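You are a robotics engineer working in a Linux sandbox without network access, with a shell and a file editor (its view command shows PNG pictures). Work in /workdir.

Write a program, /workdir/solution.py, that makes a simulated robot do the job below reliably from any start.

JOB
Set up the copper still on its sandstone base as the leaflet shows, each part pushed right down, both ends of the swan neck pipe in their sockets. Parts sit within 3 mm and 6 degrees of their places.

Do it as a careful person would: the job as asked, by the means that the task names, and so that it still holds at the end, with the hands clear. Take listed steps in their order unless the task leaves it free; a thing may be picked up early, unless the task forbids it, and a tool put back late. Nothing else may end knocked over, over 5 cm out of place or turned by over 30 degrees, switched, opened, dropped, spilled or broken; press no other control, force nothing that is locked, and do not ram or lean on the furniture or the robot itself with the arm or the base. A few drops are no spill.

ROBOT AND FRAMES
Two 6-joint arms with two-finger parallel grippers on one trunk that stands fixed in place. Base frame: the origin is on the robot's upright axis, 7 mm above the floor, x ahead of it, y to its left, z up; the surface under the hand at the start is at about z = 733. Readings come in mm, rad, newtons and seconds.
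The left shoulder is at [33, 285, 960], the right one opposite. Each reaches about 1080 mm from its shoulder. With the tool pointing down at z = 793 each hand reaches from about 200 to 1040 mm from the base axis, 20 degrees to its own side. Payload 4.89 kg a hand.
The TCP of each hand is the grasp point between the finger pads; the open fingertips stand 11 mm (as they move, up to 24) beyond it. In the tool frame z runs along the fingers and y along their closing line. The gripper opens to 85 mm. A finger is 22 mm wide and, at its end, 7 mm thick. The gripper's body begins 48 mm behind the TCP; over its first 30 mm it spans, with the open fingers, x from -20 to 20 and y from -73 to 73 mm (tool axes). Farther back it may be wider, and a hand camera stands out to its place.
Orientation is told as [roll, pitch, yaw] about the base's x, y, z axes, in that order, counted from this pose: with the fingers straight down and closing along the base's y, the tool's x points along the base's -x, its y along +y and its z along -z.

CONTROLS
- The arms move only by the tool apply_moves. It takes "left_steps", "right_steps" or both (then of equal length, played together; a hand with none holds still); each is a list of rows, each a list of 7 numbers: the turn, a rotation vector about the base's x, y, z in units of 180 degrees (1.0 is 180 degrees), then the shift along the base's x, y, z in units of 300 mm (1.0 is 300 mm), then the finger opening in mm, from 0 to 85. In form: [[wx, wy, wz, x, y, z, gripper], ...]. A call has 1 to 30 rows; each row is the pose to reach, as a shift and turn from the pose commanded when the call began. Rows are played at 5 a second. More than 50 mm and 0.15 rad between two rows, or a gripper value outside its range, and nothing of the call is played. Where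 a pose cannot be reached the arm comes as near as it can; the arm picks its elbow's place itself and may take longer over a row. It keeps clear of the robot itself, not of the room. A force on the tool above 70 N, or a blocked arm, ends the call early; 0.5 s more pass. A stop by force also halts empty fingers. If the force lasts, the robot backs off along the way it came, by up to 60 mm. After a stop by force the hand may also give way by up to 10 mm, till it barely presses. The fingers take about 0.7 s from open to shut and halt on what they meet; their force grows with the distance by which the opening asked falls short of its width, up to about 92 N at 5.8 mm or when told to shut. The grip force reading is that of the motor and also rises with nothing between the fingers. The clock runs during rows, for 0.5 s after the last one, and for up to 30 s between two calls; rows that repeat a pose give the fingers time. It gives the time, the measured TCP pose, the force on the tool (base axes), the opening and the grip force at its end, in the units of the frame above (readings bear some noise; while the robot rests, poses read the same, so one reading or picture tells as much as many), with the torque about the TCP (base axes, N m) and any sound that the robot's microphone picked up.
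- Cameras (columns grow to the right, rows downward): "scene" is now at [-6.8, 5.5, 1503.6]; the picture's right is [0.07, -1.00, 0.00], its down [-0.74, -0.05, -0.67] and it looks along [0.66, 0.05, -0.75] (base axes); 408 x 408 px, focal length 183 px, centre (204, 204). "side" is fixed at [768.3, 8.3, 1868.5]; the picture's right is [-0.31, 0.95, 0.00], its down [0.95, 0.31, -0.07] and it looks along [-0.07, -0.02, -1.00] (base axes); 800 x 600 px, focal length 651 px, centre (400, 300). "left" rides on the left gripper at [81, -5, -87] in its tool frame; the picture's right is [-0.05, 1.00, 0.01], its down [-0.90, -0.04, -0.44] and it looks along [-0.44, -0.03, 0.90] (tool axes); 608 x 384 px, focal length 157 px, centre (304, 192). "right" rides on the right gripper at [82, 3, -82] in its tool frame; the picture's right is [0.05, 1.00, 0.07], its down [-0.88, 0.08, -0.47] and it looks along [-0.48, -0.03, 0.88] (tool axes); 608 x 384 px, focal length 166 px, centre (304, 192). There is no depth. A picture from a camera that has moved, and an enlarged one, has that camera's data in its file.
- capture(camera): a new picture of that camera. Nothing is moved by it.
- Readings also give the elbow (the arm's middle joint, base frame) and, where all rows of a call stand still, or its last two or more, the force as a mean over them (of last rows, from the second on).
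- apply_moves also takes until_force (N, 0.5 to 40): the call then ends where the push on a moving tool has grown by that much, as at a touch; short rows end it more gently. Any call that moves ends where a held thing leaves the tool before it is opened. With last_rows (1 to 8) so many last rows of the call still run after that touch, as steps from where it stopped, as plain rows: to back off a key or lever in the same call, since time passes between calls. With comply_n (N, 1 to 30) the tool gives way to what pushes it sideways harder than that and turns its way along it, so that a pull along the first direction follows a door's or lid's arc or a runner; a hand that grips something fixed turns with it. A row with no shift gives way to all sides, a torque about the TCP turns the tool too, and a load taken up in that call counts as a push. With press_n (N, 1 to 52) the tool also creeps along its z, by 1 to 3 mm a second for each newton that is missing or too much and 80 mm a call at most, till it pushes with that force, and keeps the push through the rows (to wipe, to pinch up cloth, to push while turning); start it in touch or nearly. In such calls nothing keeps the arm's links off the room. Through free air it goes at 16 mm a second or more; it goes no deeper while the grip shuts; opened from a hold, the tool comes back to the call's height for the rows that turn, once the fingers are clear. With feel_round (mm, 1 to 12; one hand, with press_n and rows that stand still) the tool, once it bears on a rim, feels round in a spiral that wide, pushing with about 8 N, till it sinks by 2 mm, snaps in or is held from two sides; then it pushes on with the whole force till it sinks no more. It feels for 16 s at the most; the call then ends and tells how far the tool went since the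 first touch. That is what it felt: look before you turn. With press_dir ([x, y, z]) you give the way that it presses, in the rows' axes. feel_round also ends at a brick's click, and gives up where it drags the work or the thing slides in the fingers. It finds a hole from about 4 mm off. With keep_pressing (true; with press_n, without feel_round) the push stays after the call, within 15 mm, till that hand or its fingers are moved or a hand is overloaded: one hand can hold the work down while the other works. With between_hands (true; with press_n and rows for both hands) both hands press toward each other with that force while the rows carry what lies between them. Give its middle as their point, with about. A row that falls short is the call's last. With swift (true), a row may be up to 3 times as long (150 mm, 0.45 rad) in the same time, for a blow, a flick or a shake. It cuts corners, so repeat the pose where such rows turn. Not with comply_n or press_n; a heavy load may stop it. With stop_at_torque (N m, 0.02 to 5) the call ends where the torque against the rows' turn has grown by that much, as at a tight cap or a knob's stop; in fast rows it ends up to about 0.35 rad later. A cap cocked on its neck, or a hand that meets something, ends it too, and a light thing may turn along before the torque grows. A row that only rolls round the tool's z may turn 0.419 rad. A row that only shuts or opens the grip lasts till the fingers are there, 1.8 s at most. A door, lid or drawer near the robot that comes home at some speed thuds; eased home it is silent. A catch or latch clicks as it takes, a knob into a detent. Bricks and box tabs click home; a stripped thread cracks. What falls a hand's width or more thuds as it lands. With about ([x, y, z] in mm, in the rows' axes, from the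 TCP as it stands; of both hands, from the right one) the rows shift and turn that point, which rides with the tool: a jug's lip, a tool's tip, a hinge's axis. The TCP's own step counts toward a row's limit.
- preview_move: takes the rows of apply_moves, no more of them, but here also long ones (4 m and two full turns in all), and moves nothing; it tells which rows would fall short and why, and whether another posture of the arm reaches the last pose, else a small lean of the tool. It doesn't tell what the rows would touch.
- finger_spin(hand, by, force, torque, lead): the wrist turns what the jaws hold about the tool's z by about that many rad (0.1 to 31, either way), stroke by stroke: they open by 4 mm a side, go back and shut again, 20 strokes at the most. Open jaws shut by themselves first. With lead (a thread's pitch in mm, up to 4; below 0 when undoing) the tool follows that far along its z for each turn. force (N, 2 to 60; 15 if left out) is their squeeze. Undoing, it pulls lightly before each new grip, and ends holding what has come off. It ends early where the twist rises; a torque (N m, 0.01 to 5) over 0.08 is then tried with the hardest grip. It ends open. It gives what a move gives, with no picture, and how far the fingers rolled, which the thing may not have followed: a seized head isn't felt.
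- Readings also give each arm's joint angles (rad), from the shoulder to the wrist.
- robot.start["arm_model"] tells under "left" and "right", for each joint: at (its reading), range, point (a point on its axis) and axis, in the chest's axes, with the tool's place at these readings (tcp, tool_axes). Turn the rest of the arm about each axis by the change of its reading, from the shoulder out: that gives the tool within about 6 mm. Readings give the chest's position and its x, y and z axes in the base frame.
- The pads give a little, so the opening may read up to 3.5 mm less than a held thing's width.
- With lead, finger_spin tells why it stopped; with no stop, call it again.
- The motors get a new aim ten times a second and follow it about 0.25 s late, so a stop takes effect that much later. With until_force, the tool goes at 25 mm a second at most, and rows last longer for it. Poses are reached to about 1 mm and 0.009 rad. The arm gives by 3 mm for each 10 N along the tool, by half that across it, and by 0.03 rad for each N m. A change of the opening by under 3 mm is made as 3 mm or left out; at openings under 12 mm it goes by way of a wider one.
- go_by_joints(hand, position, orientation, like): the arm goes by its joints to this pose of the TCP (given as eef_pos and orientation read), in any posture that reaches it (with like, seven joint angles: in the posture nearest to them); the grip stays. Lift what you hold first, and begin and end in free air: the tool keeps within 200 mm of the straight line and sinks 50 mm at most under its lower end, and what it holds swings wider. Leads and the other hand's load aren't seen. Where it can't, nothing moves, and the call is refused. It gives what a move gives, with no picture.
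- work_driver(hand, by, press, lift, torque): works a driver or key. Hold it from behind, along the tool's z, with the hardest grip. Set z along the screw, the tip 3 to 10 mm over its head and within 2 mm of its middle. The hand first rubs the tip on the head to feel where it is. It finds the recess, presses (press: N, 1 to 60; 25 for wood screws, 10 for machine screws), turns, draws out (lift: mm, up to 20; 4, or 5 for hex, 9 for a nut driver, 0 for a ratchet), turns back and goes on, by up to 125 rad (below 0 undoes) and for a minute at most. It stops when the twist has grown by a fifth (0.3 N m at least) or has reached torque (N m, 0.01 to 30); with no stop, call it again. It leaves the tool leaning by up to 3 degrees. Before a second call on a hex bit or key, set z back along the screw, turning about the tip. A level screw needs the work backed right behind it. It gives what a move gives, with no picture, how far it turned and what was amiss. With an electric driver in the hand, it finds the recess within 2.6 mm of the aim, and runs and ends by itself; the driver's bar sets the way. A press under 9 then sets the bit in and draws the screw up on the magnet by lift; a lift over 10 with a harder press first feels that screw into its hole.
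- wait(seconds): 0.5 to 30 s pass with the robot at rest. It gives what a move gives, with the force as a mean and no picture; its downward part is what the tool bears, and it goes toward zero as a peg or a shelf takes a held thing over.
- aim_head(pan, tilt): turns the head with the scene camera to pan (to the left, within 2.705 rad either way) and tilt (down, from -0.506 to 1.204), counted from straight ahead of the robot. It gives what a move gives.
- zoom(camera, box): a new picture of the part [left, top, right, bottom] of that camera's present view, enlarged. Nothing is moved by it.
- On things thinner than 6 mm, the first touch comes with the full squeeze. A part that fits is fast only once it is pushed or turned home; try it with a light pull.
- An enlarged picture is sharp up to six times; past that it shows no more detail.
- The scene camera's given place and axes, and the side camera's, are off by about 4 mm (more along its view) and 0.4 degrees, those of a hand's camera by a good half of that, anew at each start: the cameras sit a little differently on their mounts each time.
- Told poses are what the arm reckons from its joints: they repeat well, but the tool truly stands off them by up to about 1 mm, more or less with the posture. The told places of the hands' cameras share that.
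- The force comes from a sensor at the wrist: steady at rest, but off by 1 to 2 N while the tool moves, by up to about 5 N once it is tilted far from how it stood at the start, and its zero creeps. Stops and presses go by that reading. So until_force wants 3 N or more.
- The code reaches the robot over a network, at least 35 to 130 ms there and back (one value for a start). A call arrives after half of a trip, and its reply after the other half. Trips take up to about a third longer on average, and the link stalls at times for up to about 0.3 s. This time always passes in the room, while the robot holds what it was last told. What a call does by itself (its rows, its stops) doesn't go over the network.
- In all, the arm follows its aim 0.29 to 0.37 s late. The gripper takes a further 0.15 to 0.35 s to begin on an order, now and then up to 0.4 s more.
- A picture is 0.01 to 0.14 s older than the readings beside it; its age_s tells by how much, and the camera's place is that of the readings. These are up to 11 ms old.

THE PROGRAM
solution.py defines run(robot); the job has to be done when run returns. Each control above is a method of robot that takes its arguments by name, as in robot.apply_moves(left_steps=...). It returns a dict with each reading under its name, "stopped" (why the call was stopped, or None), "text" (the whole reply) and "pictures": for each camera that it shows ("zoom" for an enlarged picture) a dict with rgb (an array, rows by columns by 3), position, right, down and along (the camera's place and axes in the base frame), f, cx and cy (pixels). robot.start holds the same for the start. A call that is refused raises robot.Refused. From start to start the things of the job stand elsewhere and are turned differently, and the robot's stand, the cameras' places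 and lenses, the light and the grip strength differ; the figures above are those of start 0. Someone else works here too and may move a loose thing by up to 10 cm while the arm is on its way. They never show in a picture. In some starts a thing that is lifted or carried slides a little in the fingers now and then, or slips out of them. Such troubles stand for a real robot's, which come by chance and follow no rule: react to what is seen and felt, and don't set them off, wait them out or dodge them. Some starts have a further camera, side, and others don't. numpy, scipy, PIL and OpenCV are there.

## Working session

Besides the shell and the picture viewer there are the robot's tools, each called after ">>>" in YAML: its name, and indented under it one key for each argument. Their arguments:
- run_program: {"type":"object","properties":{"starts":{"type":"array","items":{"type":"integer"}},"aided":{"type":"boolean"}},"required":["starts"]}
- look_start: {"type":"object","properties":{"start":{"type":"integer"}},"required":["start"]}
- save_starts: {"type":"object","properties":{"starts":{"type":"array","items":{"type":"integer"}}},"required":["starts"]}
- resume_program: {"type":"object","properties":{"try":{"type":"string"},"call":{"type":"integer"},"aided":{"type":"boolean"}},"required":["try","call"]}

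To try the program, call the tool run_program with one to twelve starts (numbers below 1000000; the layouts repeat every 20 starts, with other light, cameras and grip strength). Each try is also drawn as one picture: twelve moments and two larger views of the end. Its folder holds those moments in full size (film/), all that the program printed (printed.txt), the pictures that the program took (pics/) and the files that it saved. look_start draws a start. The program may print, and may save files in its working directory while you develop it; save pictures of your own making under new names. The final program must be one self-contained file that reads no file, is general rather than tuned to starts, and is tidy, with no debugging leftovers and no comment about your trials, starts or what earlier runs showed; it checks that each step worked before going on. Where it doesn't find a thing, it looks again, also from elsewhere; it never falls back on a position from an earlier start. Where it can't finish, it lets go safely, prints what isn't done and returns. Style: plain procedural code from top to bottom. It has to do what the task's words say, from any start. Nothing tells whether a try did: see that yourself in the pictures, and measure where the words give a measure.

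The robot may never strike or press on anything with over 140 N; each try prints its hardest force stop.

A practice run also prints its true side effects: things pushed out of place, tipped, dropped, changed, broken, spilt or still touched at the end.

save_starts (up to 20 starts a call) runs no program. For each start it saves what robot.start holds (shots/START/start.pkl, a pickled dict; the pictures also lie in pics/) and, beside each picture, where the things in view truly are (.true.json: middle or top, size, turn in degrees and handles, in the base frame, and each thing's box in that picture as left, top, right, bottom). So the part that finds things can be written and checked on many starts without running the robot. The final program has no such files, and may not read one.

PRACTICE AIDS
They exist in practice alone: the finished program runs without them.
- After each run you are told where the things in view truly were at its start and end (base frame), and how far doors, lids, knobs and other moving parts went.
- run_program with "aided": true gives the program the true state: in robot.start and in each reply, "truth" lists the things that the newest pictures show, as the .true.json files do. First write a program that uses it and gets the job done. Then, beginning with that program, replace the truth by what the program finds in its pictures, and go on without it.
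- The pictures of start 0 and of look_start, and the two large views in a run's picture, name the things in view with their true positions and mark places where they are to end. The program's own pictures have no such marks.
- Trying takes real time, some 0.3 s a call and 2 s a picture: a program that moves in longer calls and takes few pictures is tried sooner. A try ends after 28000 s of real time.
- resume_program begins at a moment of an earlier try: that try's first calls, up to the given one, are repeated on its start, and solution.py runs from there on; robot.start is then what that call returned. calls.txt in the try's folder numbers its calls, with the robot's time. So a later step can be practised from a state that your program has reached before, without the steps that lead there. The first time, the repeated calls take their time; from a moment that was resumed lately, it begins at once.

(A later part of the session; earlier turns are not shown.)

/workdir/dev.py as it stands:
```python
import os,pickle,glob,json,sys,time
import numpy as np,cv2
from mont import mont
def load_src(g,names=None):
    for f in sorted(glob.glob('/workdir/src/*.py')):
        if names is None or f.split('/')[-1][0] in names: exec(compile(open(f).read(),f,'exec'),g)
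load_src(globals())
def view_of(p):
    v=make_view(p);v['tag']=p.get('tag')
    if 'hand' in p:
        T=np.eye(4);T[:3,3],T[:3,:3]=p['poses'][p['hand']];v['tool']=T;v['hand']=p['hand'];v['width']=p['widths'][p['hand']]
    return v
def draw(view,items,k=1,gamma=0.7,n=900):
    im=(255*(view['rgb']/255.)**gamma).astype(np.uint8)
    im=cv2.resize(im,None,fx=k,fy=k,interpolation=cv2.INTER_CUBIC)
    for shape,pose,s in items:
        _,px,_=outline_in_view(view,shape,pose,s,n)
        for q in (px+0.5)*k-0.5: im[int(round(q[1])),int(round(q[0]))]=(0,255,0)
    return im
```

>>> run_program:
  starts: [152,153,158,159,160,161,162,163,164,165,166,167]
  aided: true

```text
start 152: the program ran to its end; ended at 356 s after 210 calls; force stops 0; side effects: none; picture: runs/021_start152/film.png
truly, at the start (base frame, mm): sandstone still base middle [793.0, -54.0, 800.0], turned -70.0 degrees; brass spirit burner middle [641.0, 162.0, 763.0], turned 129.0 degrees; iron stove drum middle [987.0, -107.0, 771.0], turned -11.0 degrees; copper still pot middle [792.0, 359.0, 779.0], turned -146.0 degrees; brass herb column middle [608.0, -240.0, 763.0], turned -43.0 degrees; copper onion dome middle [876.0, 310.0, 772.0], turned 74.0 degrees; blue scent flask middle [823.0, 197.0, 773.0], turned 124.0 degrees; iron ring bracket middle [769.0, -256.0, 756.0], turned -71.0 degrees; copper cooler drum middle [711.0, -333.0, 785.0], turned -116.0 degrees; copper swan neck pipe middle [922.0, -321.0, 803.0], turned -115.0 degrees; pipe holder middle [922.0, -321.0, 781.0], turned -115.0 degrees
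truly, at the end (base frame, mm): sandstone still base middle [793.0, -55.0, 800.0], turned -70.0 degrees; brass spirit burner middle [769.0, 7.0, 782.0], turned 103.0 degrees; iron stove drum middle [770.0, 7.0, 790.0], turned 0.0 degrees; copper still pot middle [770.0, 7.0, 844.0], turned 126.0 degrees; brass herb column middle [771.0, 7.0, 889.0], turned -33.0 degrees; copper onion dome middle [771.0, 7.0, 926.0], turned 55.0 degrees; blue scent flask middle [817.0, -120.0, 791.0], turned 79.0 degrees; iron ring bracket middle [831.0, -115.0, 838.0], turned -70.0 degrees; copper cooler drum middle [816.0, -121.0, 864.0], turned -42.0 degrees; copper swan neck pipe middle [792.0, -58.0, 939.0], turned -72.0 degrees
68.3 burner Trouble: the fingers met something on their way down to the burner.
356.3 pipe The still is set up.
ENDS burn 1.8/0 stov 1.0/0 pot 1.1/0 colu 1.0/0 dome 1.2/0 flas 1.5/0 brac 1.1/2 cool 1.3/2 pipe 1.9/2
cpu 39

start 153: the program ran to its end; ended at 338 s after 197 calls; force stops 0; side effects: none; picture: runs/021_start153/film.png
truly, at the start (base frame, mm): sandstone still base middle [605.0, -15.0, 801.0], turned -175.0 degrees; brass spirit burner middle [699.0, 273.0, 761.0], turned 71.0 degrees; iron stove drum middle [843.0, 75.0, 769.0], turned 71.0 degrees; copper still pot middle [621.0, 458.0, 778.0], turned 11.0 degrees; brass herb column middle [731.0, -243.0, 761.0], turned -156.0 degrees; copper onion dome middle [640.0, -358.0, 770.0], turned -45.0 degrees; blue scent flask middle [654.0, -198.0, 771.0], turned 113.0 degrees; iron ring bracket middle [482.0, -173.0, 752.0], turned -103.0 degrees; copper cooler drum middle [789.0, 235.0, 785.0], turned 0.0 degrees; copper swan neck pipe middle [849.0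, -158.0, 804.0], turned -100.0 degrees
truly, at the end (base frame, mm): sandstone still base middle [605.0, -15.0, 801.0], turned -175.0 degrees; brass spirit burner middle [677.0, -9.0, 781.0], turned 39.0 degrees; iron stove drum middle [676.0, -8.0, 789.0], turned 62.0 degrees; copper still pot middle [676.0, -9.0, 849.0], turned -26.0 degrees; brass herb column middle [677.0, -9.0, 898.0], turned -138.0 degrees; copper onion dome middle [677.0, -10.0, 939.0], turned -11.0 degrees; blue scent flask middle [529.0, -21.0, 791.0], turned 9.0 degrees; iron ring bracket middle [530.0, -37.0, 842.0], turned -175.0 degrees; copper cooler drum middle [529.0, -21.0, 871.0], turned -24.0 degrees; copper swan neck pipe middle [602.0, -15.0, 952.0], turned -176.0 degrees
337.9 pipe The still is set up.
ENDS burn 0.5/0 stov 1.1/0 pot 0.6/0 colu 0.5/0 dome 1.3/0 flas 0.5/0 brac 0.5/2 cool 0.2/2 pipe 0.8/1
cpu 38

start 158: the program ran to its end; ended at 349 s after 214 calls; force stops 0; side effects: none; picture: runs/021_start158/film.png
truly, at the start (base frame, mm): sandstone still base middle [614.0, 33.0, 803.0], turned -101.0 degrees; brass spirit burner middle [547.0, 244.0, 764.0], turned 163.0 degrees; iron stove drum middle [484.0, 47.0, 772.0], turned 10.0 degrees; copper still pot middle [538.0, 373.0, 781.0], turned -152.0 degrees; brass herb column middle [697.0, 261.0, 764.0], turned 26.0 degrees; copper onion dome middle [478.0, -254.0, 773.0], turned 91.0 degrees; blue scent flask middle [686.0, -385.0, 774.0], turned -101.0 degrees; iron ring bracket middle [750.0, -292.0, 756.0], turned 168.0 degrees; copper cooler drum middle [422.0, -44.0, 787.0], turned 71.0 degrees; copper swan neck pipe middle [846.0, -201.0, 806.0], turned -63.0 degrees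; pipe holder middle [846.0, -201.0, 782.0], turned -63.0 degrees
truly, at the end (base frame, mm): sandstone still base middle [614.0, 33.0, 803.0], turned -101.0 degrees; brass spirit burner middle [628.0, 101.0, 784.0], turned 152.0 degrees; iron stove drum middle [628.0, 100.0, 792.0], turned 10.0 degrees; copper still pot middle [629.0, 100.0, 849.0], turned -180.0 degrees; brass herb column middle [629.0, 100.0, 897.0], turned 17.0 degrees; copper onion dome middle [629.0, 100.0, 937.0], turned 122.0 degrees; blue scent flask middle [600.0, -41.0, 794.0], turned -144.0 degrees; iron ring bracket middle [616.0, -44.0, 843.0], turned -101.0 degrees; copper cooler drum middle [600.0, -41.0, 870.0], turned 67.0 degrees; copper swan neck pipe middle [613.0, 30.0, 950.0], turned -102.0 degrees
313.9 pipe Trouble: the pipe sits 2.5 mm off its place.
348.3 pipe The still is set up.
ENDS burn 0.8/0 stov 1.2/0 pot 2.0/0 colu 1.8/0 dome 1.9/0 flas 1.8/0 brac 1.8/2 cool 2.0/2 pipe 1.4/2
cpu 43

start 159: the program ran to its end; ended at 329 s after 203 calls; force stops 0; side effects: none; picture: runs/021_start159/film.png
truly, at the start (base frame, mm): sandstone still base middle [668.0, -19.0, 806.0], turned -175.0 degrees; brass spirit burner middle [584.0, -320.0, 765.0], turned 159.0 degrees; iron stove drum middle [743.0, 299.0, 774.0], turned -105.0 degrees; copper still pot middle [819.0, 193.0, 783.0], turned 86.0 degrees; brass herb column middle [580.0, -247.0, 765.0], turned 78.0 degrees; copper onion dome middle [731.0, -189.0, 775.0], turned -55.0 degrees; blue scent flask middle [483.0, 133.0, 776.0], turned -126.0 degrees; iron ring bracket middle [496.0, -226.0, 757.0], turned -159.0 degrees; copper cooler drum middle [633.0, 208.0, 790.0],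 turned 135.0 degrees; copper swan neck pipe middle [863.0, -300.0, 809.0], turned -82.0 degrees; pipe holder middle [863.0, -300.0, 785.0], turned -83.0 degrees
truly, at the end (base frame, mm): sandstone still base middle [668.0, -19.0, 806.0], turned -175.0 degrees; brass spirit burner middle [740.0, -14.0, 786.0], turned -179.0 degrees; iron stove drum middle [739.0, -13.0, 794.0], turned -136.0 degrees; copper still pot middle [740.0, -13.0, 854.0], turned 47.0 degrees; brass herb column middle [740.0, -13.0, 904.0], turned 86.0 degrees; copper onion dome middle [739.0, -14.0, 945.0], turned 0.0 degrees; blue scent flask middle [591.0, -26.0, 796.0], turned -147.0 degrees; iron ring bracket middle [592.0, -42.0, 847.0], turned -175.0 degrees; copper cooler drum middle [590.0, -24.0, 876.0], turned 107.0 degrees; copper swan neck pipe middle [664.0, -18.0, 959.0], turned -177.0 degrees
113.4 pot Trouble: the pot is not between the fingers.
328.9 pipe The still is set up.
ENDS burn 1.5/0 stov 0.9/0 pot 0.9/0 colu 0.6/0 dome 1.4/0 flas 1.0/0 brac 0.8/2 cool 1.8/2 pipe 1.6/1
cpu 40

start 160: the program ran to its end; ended at 352 s after 199 calls; force stops 0; side effects: none; picture: runs/021_start160/film.png
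truly, at the start (base frame, mm): sandstone still base middle [615.0, 51.0, 791.0], turned 13.0 degrees; brass spirit burner middle [683.0, 312.0, 753.0], turned -31.0 degrees; iron stove drum middle [677.0, -326.0, 761.0], turned 131.0 degrees; copper still pot middle [496.0, 308.0, 769.0], turned -66.0 degrees; brass herb column middle [837.0, 294.0, 753.0], turned 11.0 degrees; copper onion dome middle [752.0, -299.0, 762.0], turned -13.0 degrees; blue scent flask middle [845.0, 122.0, 763.0], turned 152.0 degrees; iron ring bracket middle [670.0, -196.0, 745.0], turned 115.0 degrees; copper cooler drum middle [841.0, -130.0, 776.0], turned -4.0 degrees; copper swan neck pipe middle [851.0, -318.0, 794.0], turned -82.0 degrees; pipe holder middle [851.0, -318.0, 771.0], turned -82.0 degrees
truly, at the end (base frame, mm): sandstone still base middle [615.0, 51.0, 791.0], turned 13.0 degrees; brass spirit burner middle [548.0, 35.0, 772.0], turned -63.0 degrees; iron stove drum middle [547.0, 34.0, 780.0], turned 159.0 degrees; copper still pot middle [547.0, 35.0, 837.0], turned -82.0 degrees; brass herb column middle [547.0, 36.0, 885.0], turned -17.0 degrees; copper onion dome middle [548.0, 36.0, 924.0], turned 13.0 degrees; blue scent flask middle [686.0, 68.0, 782.0], turned -42.0 degrees; iron ring bracket middle [683.0, 83.0, 831.0], turned 13.0 degrees; copper cooler drum middle [686.0, 67.0, 858.0], turned 22.0 degrees; copper swan neck pipe middle [617.0, 50.0, 937.0], turned 11.0 degrees
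351.5 pipe The still is set up.
ENDS burn 0.7/0 stov 1.2/0 pot 1.2/0 colu 1.7/0 dome 1.3/0 flas 0.5/0 brac 0.5/2 cool 1.2/2 pipe 1.3/2
cpu 35

start 161: the program ran to its end; ended at 364 s after 227 calls; force stops 0; side effects: none; picture: runs/021_start161/film.png
truly, at the start (base frame, mm): sandstone still base middle [635.0, -2.0, 800.0], turned -76.0 degrees; brass spirit burner middle [554.0, -371.0, 763.0], turned -168.0 degrees; iron stove drum middle [561.0, 223.0, 771.0], turned -82.0 degrees; copper still pot middle [570.0, 414.0, 779.0], turned -95.0 degrees; brass herb column middle [780.0, 122.0, 763.0], turned -11.0 degrees; copper onion dome middle [843.0, -28.0, 772.0], turned 35.0 degrees; blue scent flask middle [479.0, 232.0, 773.0], turned -130.0 degrees; iron ring bracket middle [560.0, -249.0, 756.0], turned 87.0 degrees; copper cooler drum middle [510.0, -98.0, 785.0], turned -2.0 degrees; copper swan neck pipe middle [670.0, -301.0, 803.0], turned -103.0 degrees; pipe holder middle [670.0, -302.0, 781.0], turned -103.0 degrees
truly, at the end (base frame, mm): sandstone still base middle [635.0, -2.0, 800.0], turned -76.0 degrees; brass spirit burner middle [618.0, 62.0, 782.0], turned -122.0 degrees; iron stove drum middle [619.0, 62.0, 790.0], turned -96.0 degrees; copper still pot middle [619.0, 62.0, 844.0], turned -128.0 degrees; brass herb column middle [620.0, 62.0, 890.0], turned -17.0 degrees; copper onion dome middle [620.0, 62.0, 927.0], turned 53.0 degrees; blue scent flask middle [652.0, -71.0, 792.0], turned 149.0 degrees; iron ring bracket middle [666.0, -67.0, 838.0], turned -76.0 degrees; copper cooler drum middle [651.0, -70.0, 865.0], turned 6.0 degrees; copper swan neck pipe middle [634.0, -4.0, 940.0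], turned -78.0 degrees
52.2 burner Trouble: the burner is not between the fingers.
331.7 pipe Trouble: the pipe sits 2.6 mm off its place.
364.0 pipe The still is set up.
ENDS burn 1.1/0 stov 0.7/0 pot 0.3/0 colu 1.4/0 dome 1.1/0 flas 1.0/0 brac 0.5/2 cool 1.2/2 pipe 1.8/2
cpu 46

start 162: the program ran to its end; ended at 366 s after 219 calls; force stops 0; side effects: none; picture: runs/021_start162/film.png
truly, at the start (base frame, mm): sandstone still base middle [663.0, 31.0, 796.0], turned 166.0 degrees; brass spirit burner middle [454.0, -10.0, 754.0], turned -142.0 degrees; iron stove drum middle [793.0, 314.0, 762.0], turned 143.0 degrees; copper still pot middle [613.0, 486.0, 772.0], turned -59.0 degrees; brass herb column middle [411.0, 181.0, 754.0], turned -88.0 degrees; copper onion dome middle [674.0, -202.0, 763.0], turned -155.0 degrees; blue scent flask middle [525.0, 262.0, 764.0], turned 34.0 degrees; iron ring bracket middle [586.0, -363.0, 745.0], turned 35.0 degrees; copper cooler drum middle [459.0, -205.0, 779.0], turned 68.0 degrees; copper swan neck pipe middle [813.0, -240.0, 799.0], turned -98.0 degrees; pipe holder middle [813.0, -240.0, 774.0], turned -98.0 degrees; bag of rose petals middle [999.0, -144.0, 752.0], turned -129.0 degrees
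truly, at the end (base frame, mm): sandstone still base middle [663.0, 31.0, 796.0], turned 166.0 degrees; brass spirit burner middle [736.0, 12.0, 775.0], turned -154.0 degrees; iron stove drum middle [735.0, 13.0, 784.0], turned 87.0 degrees; copper still pot middle [735.0, 13.0, 846.0], turned -100.0 degrees; brass herb column middle [735.0, 13.0, 897.0], turned -89.0 degrees; copper onion dome middle [736.0, 12.0, 940.0], turned -95.0 degrees; blue scent flask middle [584.0, 51.0, 786.0], turned -26.0 degrees; iron ring bracket middle [581.0, 34.0, 839.0], turned 166.0 degrees; copper cooler drum middle [586.0, 52.0, 869.0], turned 88.0 degrees; copper swan neck pipe middle [660.0, 33.0, 954.0], turned 165.0 degrees
93.8 stove Trouble: stopped in row 6 (left hand): the held thing left the tool; the co
365.9 pipe The still is set up.
ENDS burn 1.0/0 stov 0.6/0 pot 0.6/0 colu 0.7/0 dome 1.0/0 flas 1.8/0 brac 0.8/2 cool 1.0/2 pipe 1.3/1
cpu 41

start 163: the program ran to its end; ended at 313 s after 195 calls; force stops 0; side effects: none; picture: runs/021_start163/film.png
truly, at the start (base frame, mm): sandstone still base middle [698.0, -29.0, 810.0], turned -95.0 degrees; brass spirit burner middle [826.0, -46.0, 769.0], turned 164.0 degrees; iron stove drum middle [686.0, -300.0, 777.0], turned -14.0 degrees; copper still pot middle [611.0, 262.0, 787.0], turned -85.0 degrees; brass herb column middle [596.0, 172.0, 769.0], turned -76.0 degrees; copper onion dome middle [856.0, 99.0, 778.0], turned -86.0 degrees; blue scent flask middle [463.0, -12.0, 779.0], turned -148.0 degrees; iron ring bracket middle [510.0, -150.0, 760.0], turned -7.0 degrees; copper cooler drum middle [503.0, -287.0, 794.0], turned -137.0 degrees; copper swan neck pipe middle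 [808.0, -337.0, 813.0], turned -111.0 degrees; pipe holder middle [808.0, -337.0, 788.0], turned -111.0 degrees
truly, at the end (base frame, mm): sandstone still base middle [698.0, -29.0, 810.0], turned -95.0 degrees; brass spirit burner middle [704.0, 44.0, 790.0], turned 172.0 degrees; iron stove drum middle [704.0, 45.0, 798.0], turned 13.0 degrees; copper still pot middle [705.0, 46.0, 860.0], turned -102.0 degrees; brass herb column middle [705.0, 45.0, 911.0], turned -86.0 degrees; copper onion dome middle [705.0, 44.0, 953.0], turned -95.0 degrees; blue scent flask middle [691.0, -108.0, 801.0], turned 143.0 degrees; iron ring bracket middle [708.0, -110.0, 853.0], turned -95.0 degrees; copper cooler drum middle [691.0, -108.0, 883.0], turned -126.0 degrees; copper swan neck pipe middle [698.0, -31.0, 968.0], turned -95.0 degrees
312.6 pipe The still is set up.
ENDS burn 0.7/0 stov 0.6/0 pot 1.5/0 colu 0.8/0 dome 1.0/0 flas 0.9/0 brac 0.5/2 cool 0.7/2 pipe 1.3/1
cpu 38

start 164: the program ran to its end; ended at 309 s after 195 calls; force stops 0; side effects: none; picture: runs/021_start164/film.png
truly, at the start (base frame, mm): sandstone still base middle [674.0, 2.0, 793.0], turned -5.0 degrees; brass spirit burner middle [858.0, 279.0, 756.0], turned -122.0 degrees; iron stove drum middle [631.0, 324.0, 764.0], turned 5.0 degrees; copper still pot middle [535.0, 289.0, 772.0], turned 57.0 degrees; brass herb column middle [760.0, 249.0, 756.0], turned -160.0 degrees; copper onion dome middle [716.0, -174.0, 765.0], turned -1.0 degrees; blue scent flask middle [524.0, -291.0, 766.0], turned 146.0 degrees; iron ring bracket middle [962.0, -128.0, 749.0], turned 50.0 degrees; copper cooler drum middle [639.0, -241.0, 779.0], turned 119.0 degrees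; copper swan neck pipe middle [786.0, -217.0, 796.0], turned -99.0 degrees; pipe holder middle [786.0, -217.0, 774.0], turned -99.0 degrees; bag of rose petals middle [951.0, -523.0, 758.0], turned -73.0 degrees; bag of rose petals middle [1065.0, -332.0, 758.0], turned -44.0 degrees
truly, at the end (base frame, mm): sandstone still base middle [674.0, 2.0, 793.0], turned -5.0 degrees; brass spirit burner middle [608.0, 7.0, 775.0], turned -145.0 degrees; iron stove drum middle [608.0, 8.0, 783.0], turned -19.0 degrees; copper still pot middle [608.0, 8.0, 837.0], turned 27.0 degrees; brass herb column middle [609.0, 9.0, 882.0], turned 172.0 degrees; copper onion dome middle [608.0, 9.0, 920.0], turned 17.0 degrees; blue scent flask middle [743.0, -4.0, 785.0], turned -108.0 degrees; iron ring bracket middle [745.0, 11.0, 831.0], turned -5.0 degrees; copper cooler drum middle [744.0, -5.0, 857.0], turned 131.0 degrees; copper swan neck pipe middle [676.0, 1.0, 932.0], turned -7.0 degrees
309.0 pipe The still is set up.
ENDS burn 1.1/0 stov 1.3/0 pot 1.4/0 colu 1.8/0 dome 2.1/0 flas 1.3/0 brac 0.6/2 cool 1.0/2 pipe 0.8/2
cpu 36

start 165: the program ran to its end; ended at 352 s after 218 calls; force stops 0; side effects: none; picture: runs/021_start165/film.png
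truly, at the start (base frame, mm): sandstone still base middle [718.0, -103.0, 800.0], turned -82.0 degrees; brass spirit burner middle [782.0, 230.0, 762.0], turned 146.0 degrees; iron stove drum middle [881.0, -190.0, 770.0], turned -174.0 degrees; copper still pot middle [688.0, -454.0, 779.0], turned -26.0 degrees; brass herb column middle [807.0, 70.0, 762.0], turned -114.0 degrees; copper onion dome middle [499.0, 288.0, 771.0], turned -95.0 degrees; blue scent flask middle [576.0, -203.0, 772.0], turned 113.0 degrees; iron ring bracket middle [644.0, -368.0, 755.0], turned 174.0 degrees; copper cooler drum middle [576.0, 69.0, 785.0], turned -27.0 degrees; copper swan neck pipe middle [834.0, -383.0, 803.0], turned -50.0 degrees; pipe holder middle [834.0, -383.0, 780.0], turned -50.0 degrees
truly, at the end (base frame, mm): sandstone still base middle [718.0, -103.0, 800.0], turned -81.0 degrees; brass spirit burner middle [707.0, -36.0, 782.0], turned 106.0 degrees; iron stove drum middle [708.0, -37.0, 789.0], turned -161.0 degrees; copper still pot middle [708.0, -36.0, 845.0], turned 9.0 degrees; brass herb column middle [709.0, -36.0, 891.0], turned -133.0 degrees; copper onion dome middle [709.0, -37.0, 929.0], turned -119.0 degrees; blue scent flask middle [728.0, -174.0, 791.0], turned 67.0 degrees; iron ring bracket middle [744.0, -172.0, 838.0], turned -81.0 degrees; copper cooler drum middle [728.0, -174.0, 865.0], turned -47.0 degrees; copper swan neck pipe middle [717.0, -105.0, 942.0], turned -83.0 degrees
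245.6 bracket Trouble: stopped in row 3 (right hand): the held thing left the tool; the c
351.6 pipe The still is set up.
ENDS burn 1.4/0 stov 0.6/0 pot 0.6/0 colu 0.9/0 dome 0.9/0 flas 1.1/0 brac 0.8/2 cool 1.2/2 pipe 1.7/2
cpu 41

start 166: the program ran to its end; ended at 441 s after 236 calls; force stops 0; side effects: none; picture: runs/021_start166/film.png
truly, at the start (base frame, mm): sandstone still base middle [784.0, -88.0, 812.0], turned -83.0 degrees; brass spirit burner middle [559.0, -83.0, 771.0], turned -1.0 degrees; iron stove drum middle [655.0, -238.0, 779.0], turned 30.0 degrees; copper still pot middle [610.0, -339.0, 789.0], turned 22.0 degrees; brass herb column middle [716.0, 177.0, 771.0], turned -103.0 degrees; copper onion dome middle [1015.0, -304.0, 780.0], turned -17.0 degrees; blue scent flask middle [622.0, 114.0, 781.0], turned -111.0 degrees; iron ring bracket middle [930.0, -139.0, 762.0], turned -41.0 degrees; copper cooler drum middle [917.0, 91.0, 796.0], turned -2.0 degrees; copper swan neck pipe middle [908.0, -358.0, 816.0], turned -70.0 degrees; pipe holder middle [908.0, -358.0, 791.0], turned -70.0 degrees
truly, at the end (base frame, mm): sandstone still base middle [782.0, -88.0, 812.0], turned -82.0 degrees; brass spirit burner middle [772.0, -14.0, 792.0], turned 3.0 degrees; iron stove drum middle [771.0, -14.0, 801.0], turned 53.0 degrees; copper still pot middle [772.0, -14.0, 863.0], turned 44.0 degrees; brass herb column middle [773.0, -14.0, 914.0], turned 163.0 degrees; copper onion dome middle [773.0, -15.0, 957.0], turned 26.0 degrees; blue scent flask middle [793.0, -168.0, 803.0], turned -14.0 degrees; iron ring bracket middle [810.0, -165.0, 856.0], turned -82.0 degrees; copper cooler drum middle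 [793.0, -169.0, 886.0], turned 33.0 degrees; copper swan neck pipe middle [782.0, -92.0, 971.0], turned -83.0 degrees
128.3 stove Trouble: the stove stops 4 mm short of its seat.
232.8 dome Trouble: stopped in row 3 (right hand): the held thing left the tool; the c
403.6 pipe Trouble: the pipe doesn't sit right.
440.4 pipe The still is set up.
ENDS burn 0.4/0 stov 1.2/0 pot 0.6/0 colu 1.1/0 dome 1.3/0 flas 0.7/0 brac 0.6/2 cool 1.7/2 pipe 1.4/1
cpu 45

start 167: the program crashed; ended at 355 s after 205 calls; force stops 0; side effects: none; picture: runs/021_start167/film.png
truly, at the start (base frame, mm): sandstone still base middle [727.0, 101.0, 800.0], turned -92.0 degrees; brass spirit burner middle [612.0, 61.0, 759.0], turned 101.0 degrees; iron stove drum middle [675.0, 434.0, 768.0], turned 97.0 degrees; copper still pot middle [602.0, 315.0, 777.0], turned -163.0 degrees; brass herb column middle [778.0, -151.0, 759.0], turned 139.0 degrees; copper onion dome middle [893.0, 230.0, 769.0], turned 26.0 degrees; blue scent flask middle [534.0, -345.0, 770.0], turned 149.0 degrees; iron ring bracket middle [651.0, -192.0, 751.0], turned -138.0 degrees; copper cooler drum middle [772.0, 292.0, 784.0], turned 76.0 degrees; copper swan neck pipe middle [957.0, -152.0, 803.0], turned -117.0 degrees; pipe holder middle [957.0, -152.0, 779.0], turned -117.0 degrees
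truly, at the end (base frame, mm): sandstone still base middle [795.0, 38.0, 800.0], turned -92.0 degrees; brass spirit burner middle [797.0, 111.0, 780.0], turned 114.0 degrees; iron stove drum middle [797.0, 112.0, 789.0], turned 77.0 degrees; copper still pot middle [797.0, 111.0, 849.0], turned -140.0 degrees; brass herb column middle [798.0, 111.0, 899.0], turned 158.0 degrees; copper onion dome middle [798.0, 112.0, 941.0], turned 82.0 degrees; blue scent flask middle [791.0, -40.0, 791.0], turned 128.0 degrees; iron ring bracket middle [809.0, -41.0, 842.0], turned -92.0 degrees; copper cooler drum middle [792.0, -40.0, 872.0], turned -40.0 degrees; copper swan neck pipe middle [956.0, -152.0, 803.0], turned -117.0 degrees; pipe holder middle [957.0, -152.0, 779.0], turned -117.0 degrees; leaflet middle [1058.0, 232.0, 874.0], turned -89.0 degrees; bag of rose petals middle [1143.0, -192.0, 758.0], turned -76.0 degrees
331.9 pipe Trouble: the cooler doesn't show in its seat.
cpu 39
Traceback (most recent call last):
  File "solution.py", line 1511, in run
    _run(robot)
    ~~~~^^^^^^^
  File "solution.py", line 1433, in run
    stage(job)
    ~~~~~^^^^^
  File "solution.py", line 1401, in assemble
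    install(job, name)
    ~~~~~~~^^^^^^^^^^^
  File "solution.py", line 1490, in install
    return _install(job,name)
  File "solution.py", line 1379, in install
    hand = fetch(job, name)
  File "solution.py", line 1370, in fetch
    return take(job, name, top_grips, places_in_seat)
  File "solution.py", line 1138, in take
    if not look_before_taking(job, hand, name):
           ~~~~~~~~~~~~~~~~~~^^^^^^^^^^^^^^^^^
  File "solution.py", line 1102, in look_before_taking
    if not refind(job, view, name, 150):
           ~~~~~~^^^^^^^^^^^^^^^^^^^^^^
  File "solution.py", line 832, in refind
    shape, scale, group = SHAPES[name], job["scale"], (name, *riders_of(job, name))
                                                              ~~~~~~~~~^^^^^^^^^^^
  File "solution.py", line 768, in riders_of
    return {"base": job["seated"], "holder": ["pipe"] * job["pipe in holder"]}.get(name, [])
                                             ~~~~~~~~~^~~~~~~~~~~~~~~~~~~~~~~
TypeError: can't multiply sequence by non-int of type 'numpy.bool'
```

```bash
cd /workdir && grep -n "base" runs/021_start167/trace.txt | cut -c1-120 | tail -22; awk '/GRIP pipe/{p=1} p' runs/021_start167/trace.txt | cut -c1-140
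```

```text
16:    6 refind T base 0.94 [ 0.1  1.5 -0. ] 0.998
17:    7 refind T base 0.91 [-0.7 -0.7 -0. ] 0.997
18:    8 refind T base 0.94 [0.9 1.2 0. ] 0.998
19:    9 refind T base 0.94 [-0.2 -1.3  0. ] 0.997
21:    10 refind T base 0.99 [-0.3 -2.   0. ] 1.003
22:    11 refind T base 0.93 [-1.9  2.2 -0. ] 1.001
23:    12 refind T base 0.96 [-0.1 -0.2  0. ] 1.001
24:    13 refind T base 0.97 [2.1 2.3 0. ] 1.003
29:    13 align_head base 0.18 [-8.7 20.5 -3.7] 1.000
43:    15 refind T base 0.97 [-0.3 -0.4  0. ] 0.998
53:    17 refind T base 0.97 [ 0.4 -0.3  0. ] 1.002
82:    22 refind T base 0.96 [-0.1  0.6 -0. ] 1.001
98:    25 refind T base 0.98 [ 0.8 -1.6  0. ] 1.000
109:    27 refind T base 0.95 [-1.2  1.7 -0. ] 1.001
138:    32 refind T base 0.92 [ 0.3 -0.3  0. ] 1.000
167:    37 refind T base 0.95 [-0.2  0.4 -0. ] 0.999
196:    42 refind T base 0.97 [ 0.2 -0.2  0. ] 0.999
222:    47 refind T base 0.96 [-0.2  0.2 -0. ] 0.999
238:    50 refind T base 0.96 [-0.1 -0.9  0. ] 1.000
248:    52 refind T base 0.90 [-0.2  0.8 -0. ] 1.000
266:    55 refind T base 0.94 [-0.3  0.  -0. ] 1.001
280:    58 refind T base 0.99 [ 0.7 -0.8  0. ] 0.999
312.2 GRIP pipe right [ 954.3 -158.4  847.4] yaw 63 lean -29
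    55 refind T holder 0.94 [-0.7 -0.9 -0. ] 0.998
    55 refind T base 0.94 [-0.3  0.  -0. ] 1.001
321.4 GRIP pipe right [ 953.5 -159.3  847.4] yaw 63 lean -29
    lower 8 False z 847.2 dev [ 0.2 -0.2 -0.2] [0.3, 0.5, 0.3]
    56 take T pipe 0.85 [0.5 0.5 0. ] 1.003
    56 take pipe 0.85 [0. 0. 0.] 1.002
    ease dev [-0.1 -0.2 -0.7]
    57 align_head cooler 0.81 [ 2.7 -1.  -0. ] 1.000
    57 align_head dome 0.91 [-1.4 -0.4  0. ] 1.000
    58 check_load T pipe 0.76 [0.  0.1 0. ] 1.003
    58 check_load pipe 0.77 [ -3.4 -46.7   6.3] 1.003
    58 check_load pipe 0.79 [ -3.8 -47.3   6.1] 1.003
    58 check_load pipe 0.89 [-4.1  0.1  0.2] 1.003
    58 check_load pipe 0.89 [-0.   0.2 -0.2] 1.003
    load change [-0.6  7.  -0.2] [-4.4  0.   1.7] w 16.4
    58 refind T base 0.99 [ 0.7 -0.8  0. ] 0.999
    58 check_seated T dome 0.82 [-1.3 -0.  -0. ] 1.000
    58 check_seated dome 0.83 [ 0.7  0.4 -0. ] 1.000
    SEATED dome True [-0.6  0.8] tilt 0.2
    58 check_seated T cooler 0.00 [-0.1  0.4 -0. ] 1.000
    58 check_seated cooler 0.00
    SEATED cooler False [ 0.4 -0.3] tilt 1.2
!! 331.9 Trouble: the cooler doesn't show in its seat.
    59 align_head cooler 0.87 [ 0.9  1.4 -0. ] 1.000
    59 align_head dome 0.00
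    60 check_load T pipe 0.87 [ 0.  -0.1  0. ] 1.003
    60 check_load pipe 0.86 [-23.1 -42.6   6.3] 1.003
    60 check_load pipe 0.86 [-23.2 -42.6   6.3] 1.003
    60 check_load pipe 0.86 [-0.8 -1.   0.5] 1.003
    60 check_load pipe 0.87 [-0.6 -0.8  0.3] 1.003
    load change [ 0. -0. -0.] [-0.  0.  0.] w 16.4
    lower 4 True z 847.0 dev [ 0.4 -0.   0. ] [0.5, 0.3, -0.3]
    lower 15 True z 846.9 dev [-0.1  0.3  0. ] [0.8, 1.2, 0.3]
    HIGH pipe -0.1 349.4
352.9 GRIP cooler right [791.5 -41.2 891.1] yaw 73 lean -0
```

```bash
cd /workdir && grep -B22 -A22 "stove stops" runs/021_start166/trace.txt | cut -c1-150;  grep -B32 -A3 "sit right" runs/021_start166/trace.txt | cut -c1-150; grep -c FEEL runs/021_*/trace.txt
```

```text
    15 take T stove 0.75 [ 0.1 -0.2  0. ] 0.998
    15 take stove 0.75 [-0. -0. -0.] 0.998
    ease dev [-0.  -0.1 -0.3]
    16 check_load T stove 0.83 [ 0.2 -0.  -0.1] 0.998
    16 check_load stove 0.83 [-12.1  15.7  15.6] 0.998
    16 check_load stove 0.85 [-0.  0.  0.] 0.998
    load change [-0.1  0.1  0.1] [0.  0.2 0. ] w 61.6
    16 refind T base 0.98 [-0.2  0.1 -0. ] 0.999
    17 check_load T stove 0.84 [-0.1  0.2  0.1] 0.998
    17 check_load stove 0.84 [-12.2  15.6  15.6] 0.998
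    17 check_load stove 0.85 [-0.  0.  0.] 0.998
    load change [ 0.2  0.  -0.1] [ 0.  0. -0.] w 61.6
    ease dev [ 0.5 -0.1  0.3]
    lower 4 True z 825.7 dev [-0.2  0.1  0. ] [0.4, 0.1, -1.7]
    lower 6 True z 825.7 dev [-0.2  0.   0. ] [0.2, 0.1, -1.7]
    lower 9 True z 825.7 dev [-0.2  0.1  0. ] [-0.5, 0.3, -1.4]
121.2 EXTRA {'the right tool went since the first touch': [-2.6, -0.1, -0.5]}
    FEEL [-2.2  0.1 -0.5]
    lower 15 True z 825.1 dev [ 0.1 -0.1  0. ] [3.4, 2.8, -2.1]
    lower 30 True z 824.8 dev [-0.1 -0.2  0. ] [3.2, 1.2, -0.1]
    HIGH stove 3.9 125.9
    ease dev [-2.  -0.8 -0.4]
!! 128.3 Trouble: the stove stops 4 mm short of its seat.
    18 check_load T stove 0.75 [-0.6  0.5 -2.3] 0.998
    18 check_load stove 0.86 [-12.1  15.3  13.5] 0.998
    18 check_load stove 0.85 [-0.4  0.4  0.4] 0.998
    load change [-0.5 -0.3  4.5] [ 0.6  0.1 -0.2] w 61.6
    18 refind T base 0.96 [-1.9 -0.1 -0. ] 0.999
    19 check_load T stove 0.86 [-0.6  0.6  0.5] 0.998
    19 check_load stove 0.87 [-13.2  17.   15.3] 0.998
    19 check_load stove 0.87 [0. 0. 0.] 0.998
    load change [ 0.8 -0.1 -0.5] [-0.   0.3 -0. ] w 61.6
    ease dev [-0.1  0.1 -0.1]
    lower 4 True z 825.0 dev [ 0.1 -0.   0. ] [0.4, 0.0, -1.8]
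    lower 15 True z 824.8 dev [0.4 0.2 0. ] [0.2, 0.2, -0.7]
    HIGH stove -0.1 143.7
    CENTRE [0. 0. 0.] [0. 0. 0.]
    20 check_seated T stove 0.89 [-0.5  0.4 -0.3] 1.000
    20 check_seated stove 0.89 [-0.3  0.7 -0.3] 1.000
    SEATED stove True [-0.7 -0.1] tilt 0.2
147.3 GRIP pot right [ 610.  -339.4  830. ] yaw -73 lean 0
    21 refind T pot 0.02 [-0.6 -0.1  0. ] 0.999
    21 refind pot 0.09 [-12.  -18.9   0. ] 0.999
    21 FIND pot 0.91 [ 585.9 -421.4  751.1] 0
    21 refind T holder 0.93 [-1.9 -1.1 -0. ] 0.996
    55 refind T base 0.91 [ 0.9 -0.4  0. ] 1.000
    55 check_seated T dome 0.95 [-1.2  0.5 -0.1] 1.000
    55 check_seated dome 0.95 [-1.2  0.7 -0.1] 1.000
    SEATED dome True [-0.5 -0.5] tilt 0.6
    55 check_seated T cooler 0.86 [ 1.1 -0.1  0.1] 1.000
    55 check_seated cooler 0.86 [-1.3  1.8  0.1] 1.000
    SEATED cooler True [-0.4 -0.4] tilt 1.4
    56 align_head cooler 0.80 [-0.6  0.1 -0. ] 1.000
    56 align_head dome 0.93 [ 1.5 -0.6  0. ] 1.000
    57 check_load T pipe 0.84 [-0.1  0.  -0. ] 0.997
    57 check_load pipe 0.87 [ 10.2 -37.6  11.2] 0.997
    57 check_load pipe 0.86 [  5.4 -38.1  11.8] 0.997
    57 check_load pipe 0.86 [ 0.4 -0.1 -0. ] 0.997
    57 check_load pipe 0.87 [-0.   0.1  0. ] 0.997
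    load change [-0.   0.1  0. ] [ 0.  -0.  -0.1] w 16.8
    ease dev [ 0.1  0.1 -0.1]
    lower 4 True z 1027.3 dev [-0.5  0.4  0. ] [0.0, -0.1, 0.5]
    lower 6 True z 1026.9 dev [-0.9  0.5  0. ] [-0.1, 0.3, 0.6]
    lower 9 True z 1021.8 dev [-0.9  0.4  0. ] [-0.5, 0.4, 1.3]
396.2 STOP stopped in row 2 (right hand): it sank and bears again, or is held from two side [(array([ 440.1,  560.1, 1120.1]), 69.2, None), (array([ 7
396.2 EXTRA {'the right tool went since the first touch': [3.0, -1.9, -6.5]}
    FEEL [ 3.5 -1.6 -6.8]
    lower 15 True z 1014.9 dev [-0.3  0.2  0. ] [-1.1, -0.4, 1.2]
    HIGH pipe -0.3 398.1
    58 refind T base 0.99 [-0.2  0.2 -0. ] 0.999
    ease dev [-0.1  0.4 -0.3]
    CENTRE [ 1.7  0.2 -0. ] [ 0.2  0.9 -1.8]
    59 align_head cooler 0.82 [-2.9 -0.3  0. ] 1.000
    59 align_head dome 0.89 [ 2.8 -0.   0. ] 1.000
    60 check_seated T pipe 0.56 [-1.   1.3  0.2] 1.000
    60 check_seated pipe 0.59 [ 3.7 -2.  -0.2] 1.000
    SEATED pipe False [-0.2  1.3] tilt 4.1
!! 403.6 Trouble: the pipe doesn't sit right.
403.6 GRIP pipe right [ 784.6  -93.7 1014.7] yaw 98 lean -4
    61 refind T pipe 0.54 [-0.7  3.9  3.4] 1.000
    61 refind pipe 0.63 [7.2 3.8 1.5] 1.000
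runs/021_start152/trace.txt:0
runs/021_start153/trace.txt:0
runs/021_start158/trace.txt:0
runs/021_start159/trace.txt:0
runs/021_start160/trace.txt:0
runs/021_start161/trace.txt:0
runs/021_start162/trace.txt:0
runs/021_start163/trace.txt:0
runs/021_start164/trace.txt:0
runs/021_start165/trace.txt:0
runs/021_start166/trace.txt:2
runs/021_start167/trace.txt:0
```

```bash
cd /workdir && python3 lg.py 2 800 021_start167:56,57,58,60
```

```text
(no output)
```

View /tmp/a.png

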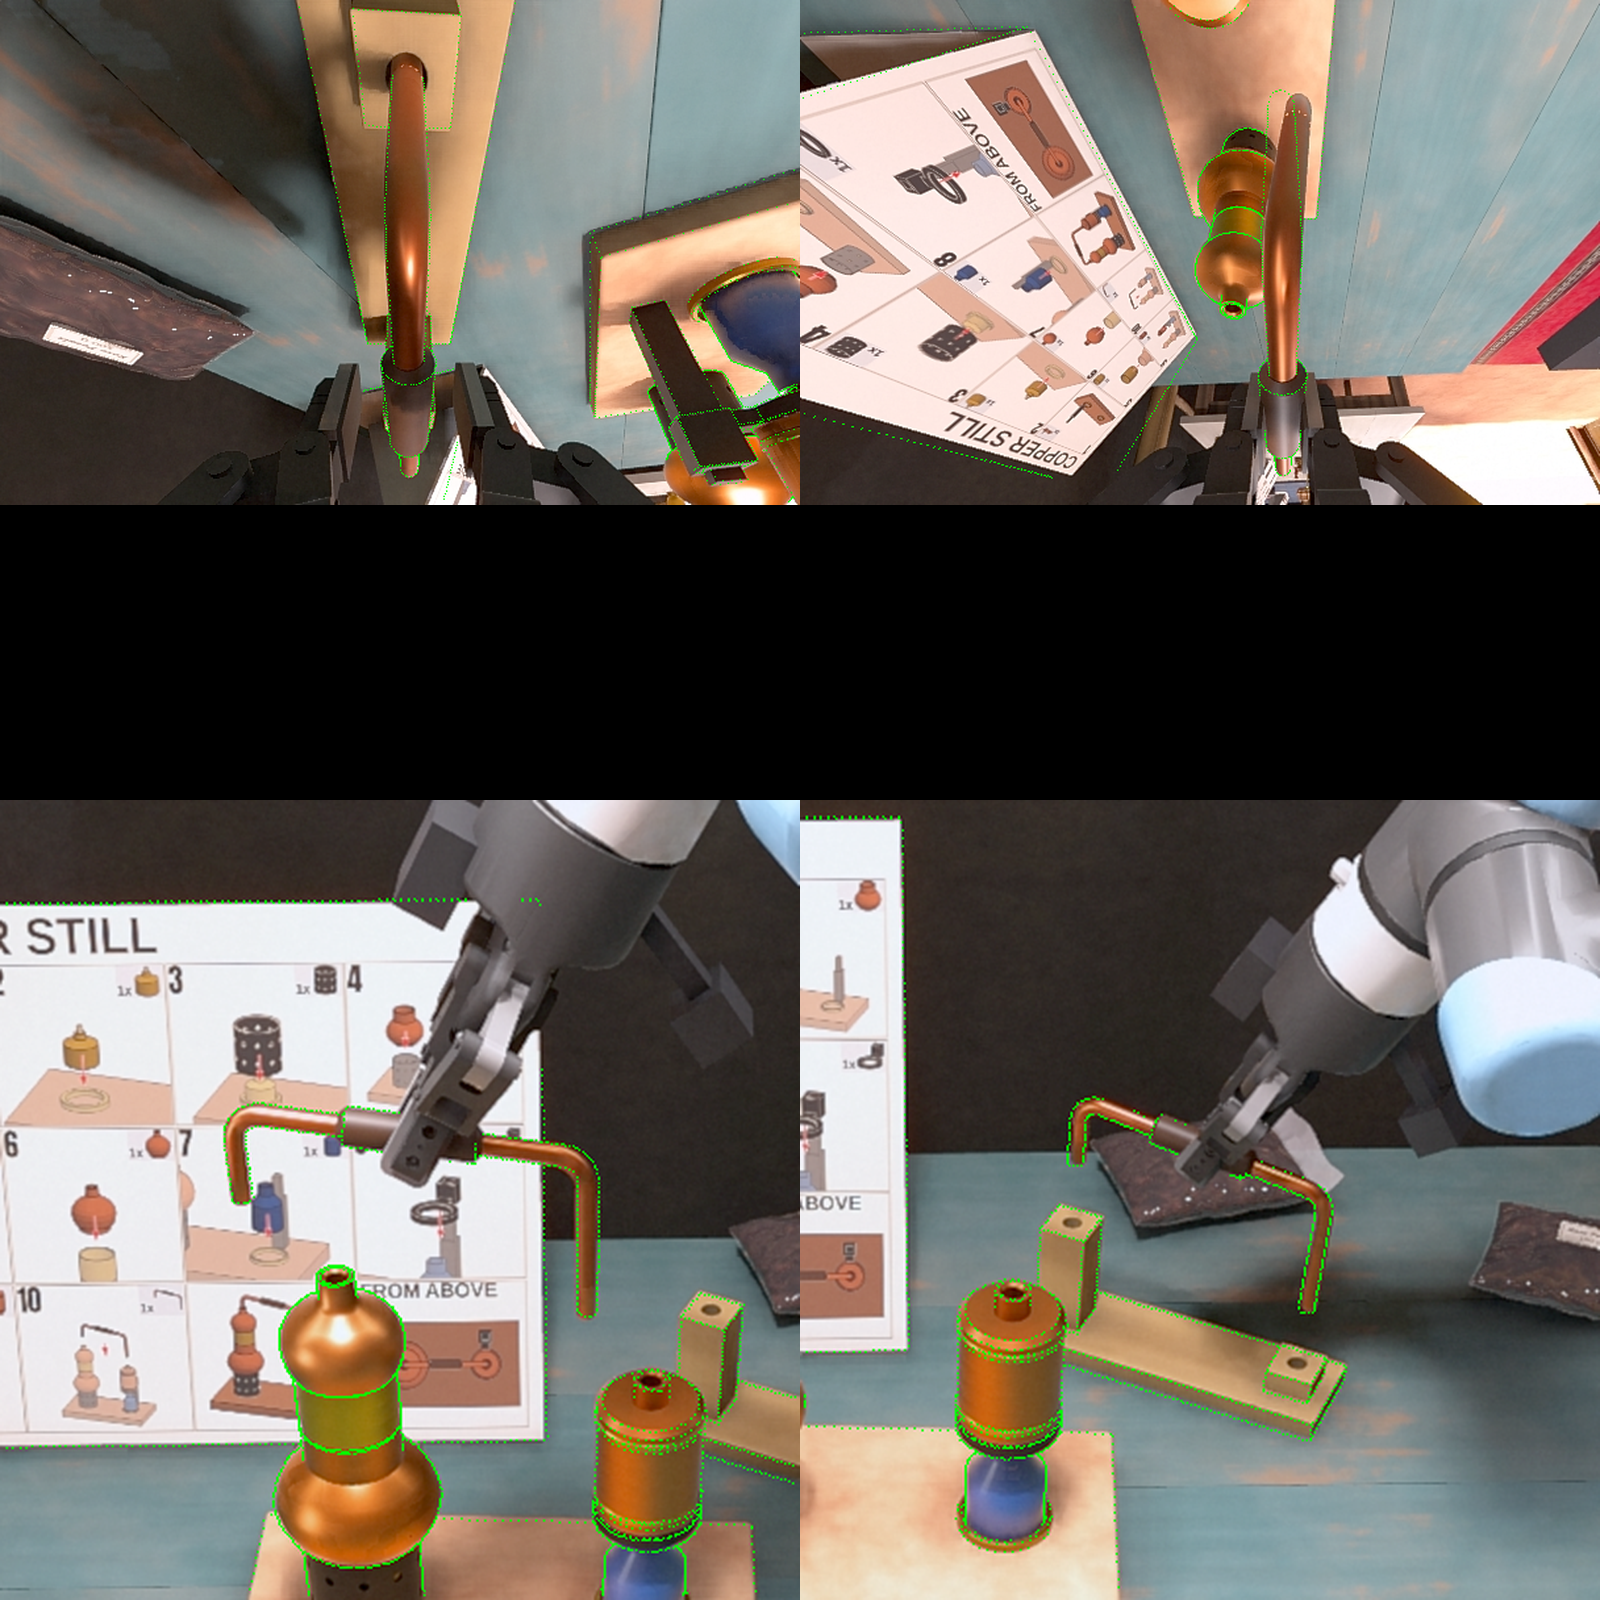

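```bash
cd /workdir && head -45 runs/021_start167/trace.txt | cut -c1-150; head -30 runs/021_start167/calls.txt | tr '\n' ';'; python3 lg.py 3 620 021_start167:1,2,3,4,5,6
```

```text
    0 FIND leaflet 0.62 [1175.   210.3  740. ] 0
    0 FIND leaflet 0.70 [1106.9  232.8  740. ] 0
    0 FIND leaflet 0.79 [1069.3  245.2  740. ] 0
    0 FIND base 0.71 [722.7  92.9 740. ] 0
    0 FIND base 0.97 [728.3  99.8 740. ] 0
    0 FIND base 0.96 [728.3  99.8 740. ] 0
    1 refind T base 0.05 [ 0.1 -1.  -0. ] 1.001
    1 refind base 0.12 [-7.7  1.7  0. ] 1.000
    2 refind T base 0.04 [1.4 0.1 0. ] 1.001
    2 refind base 0.18 [ 10.2 -18.2   0. ] 1.001
    2 FIND base 0.93 [791.9  41.2 740. ] 0
    3 refind T base 0.85 [ 2.  -2.3  0. ] 1.000
    4 refind T base 0.93 [0.9 0.3 0. ] 0.997
    5 refind T base 0.94 [-0.1 -1.8  0. ] 0.997
adjust 0.03 [795.3  38.4 737.3] yaw -91.9 len 281.5 [ 0.4 -0.2  1.2]
    6 refind T base 0.94 [ 0.1  1.5 -0. ] 0.998
    7 refind T base 0.91 [-0.7 -0.7 -0. ] 0.997
    8 refind T base 0.94 [0.9 1.2 0. ] 0.998
    9 refind T base 0.94 [-0.2 -1.3  0. ] 0.997
adjust 0.91 [795.3  38.3 738.1] yaw -92.0 len 282.6 [ 0.3 -0.1 -0.2]
    10 refind T base 0.99 [-0.3 -2.   0. ] 1.003
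    11 refind T base 0.93 [-1.9  2.2 -0. ] 1.001
    12 refind T base 0.96 [-0.1 -0.2  0. ] 1.001
    13 refind T base 0.97 [2.1 2.3 0. ] 1.003
adjust 0.93 [795.2  38.4 738.1] yaw -91.8 len 282.6 [-1.7 -1.1  1.1]
    13 FIND leaflet 0.62 [1175.   211.8  738.1] 0
    13 FIND leaflet 0.70 [1107.9  233.9  738.1] 0
    13 FIND leaflet 0.79 [1072.   245.8  738.1] 0
    13 align_head base 0.18 [-8.7 20.5 -3.7] 1.000
    13 FIND holder 0.89 [ 960.5 -153.6  738.1] 0
    13 with_riders T holder 0.90 [0. 0. 0.] 0.999
    13 FIND pot 0.98 [604.1 313.5 738.1] 0
    13 FIND cooler 0.86 [775.5 291.3 738.1] 0
    13 FIND dome 0.90 [896.7 229.3 738.1] 0
    13 FIND column 0.99 [ 781.5 -152.   738.1] 0
    13 FIND burner 0.41 [1224.5  460.8  738.1] 0
    13 FIND stove 0.99 [678.6 433.  738.1] 0
    13 FIND bracket 0.90 [ 676.5 -217.6  738.1] 0
    13 FIND flask 0.94 [ 536.3 -345.4  738.1] 0
    14 FIND burner 0.95 [611.6  61.  738.1] 0
71.5 GRIP burner left [611.6  61.  770.9] yaw -42 lean -0
    15 refind T burner 0.97 [ 0.3 -0.2  0. ] 0.997
    15 refind T base 0.97 [-0.3 -0.4  0. ] 0.998
75.0 GRIP burner left [611.9  60.8 770.9] yaw -44 lean -0
    lower 8 False z 771.0 dev [0.7 0.2 0.1] [-0.1, -0.2, -0.1]
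1 1.2 s aim_head;2 1.2 s capture;3 3.8 s apply_moves;4 7.0 s apply_moves;5 7.1 s zoom;6 7.2 s zoom;7 7.2 s zoom;8 7.3 s zoom;9 7.4 s zoom;10 7.5 s zoom;11 15.0 s apply_moves;12 15.1 s zoom;13 15.2 s zoom;14 19.9 s apply_moves;15 19.9 s zoom;16 21.8 s apply_moves;17 21.9 s zoom;18 25.8 s apply_moves;19 25.9 s zoom;20 30.9 s apply_moves;21 31.0 s zoom;22 34.9 s apply_moves;23 35.0 s zoom;24 36.9 s apply_moves;25 36.9 s zoom;26 40.8 s apply_moves;27 40.9 s zoom;28 45.1 s apply_moves;29 49.4 s apply_moves;30 49.5 s zoom;
```

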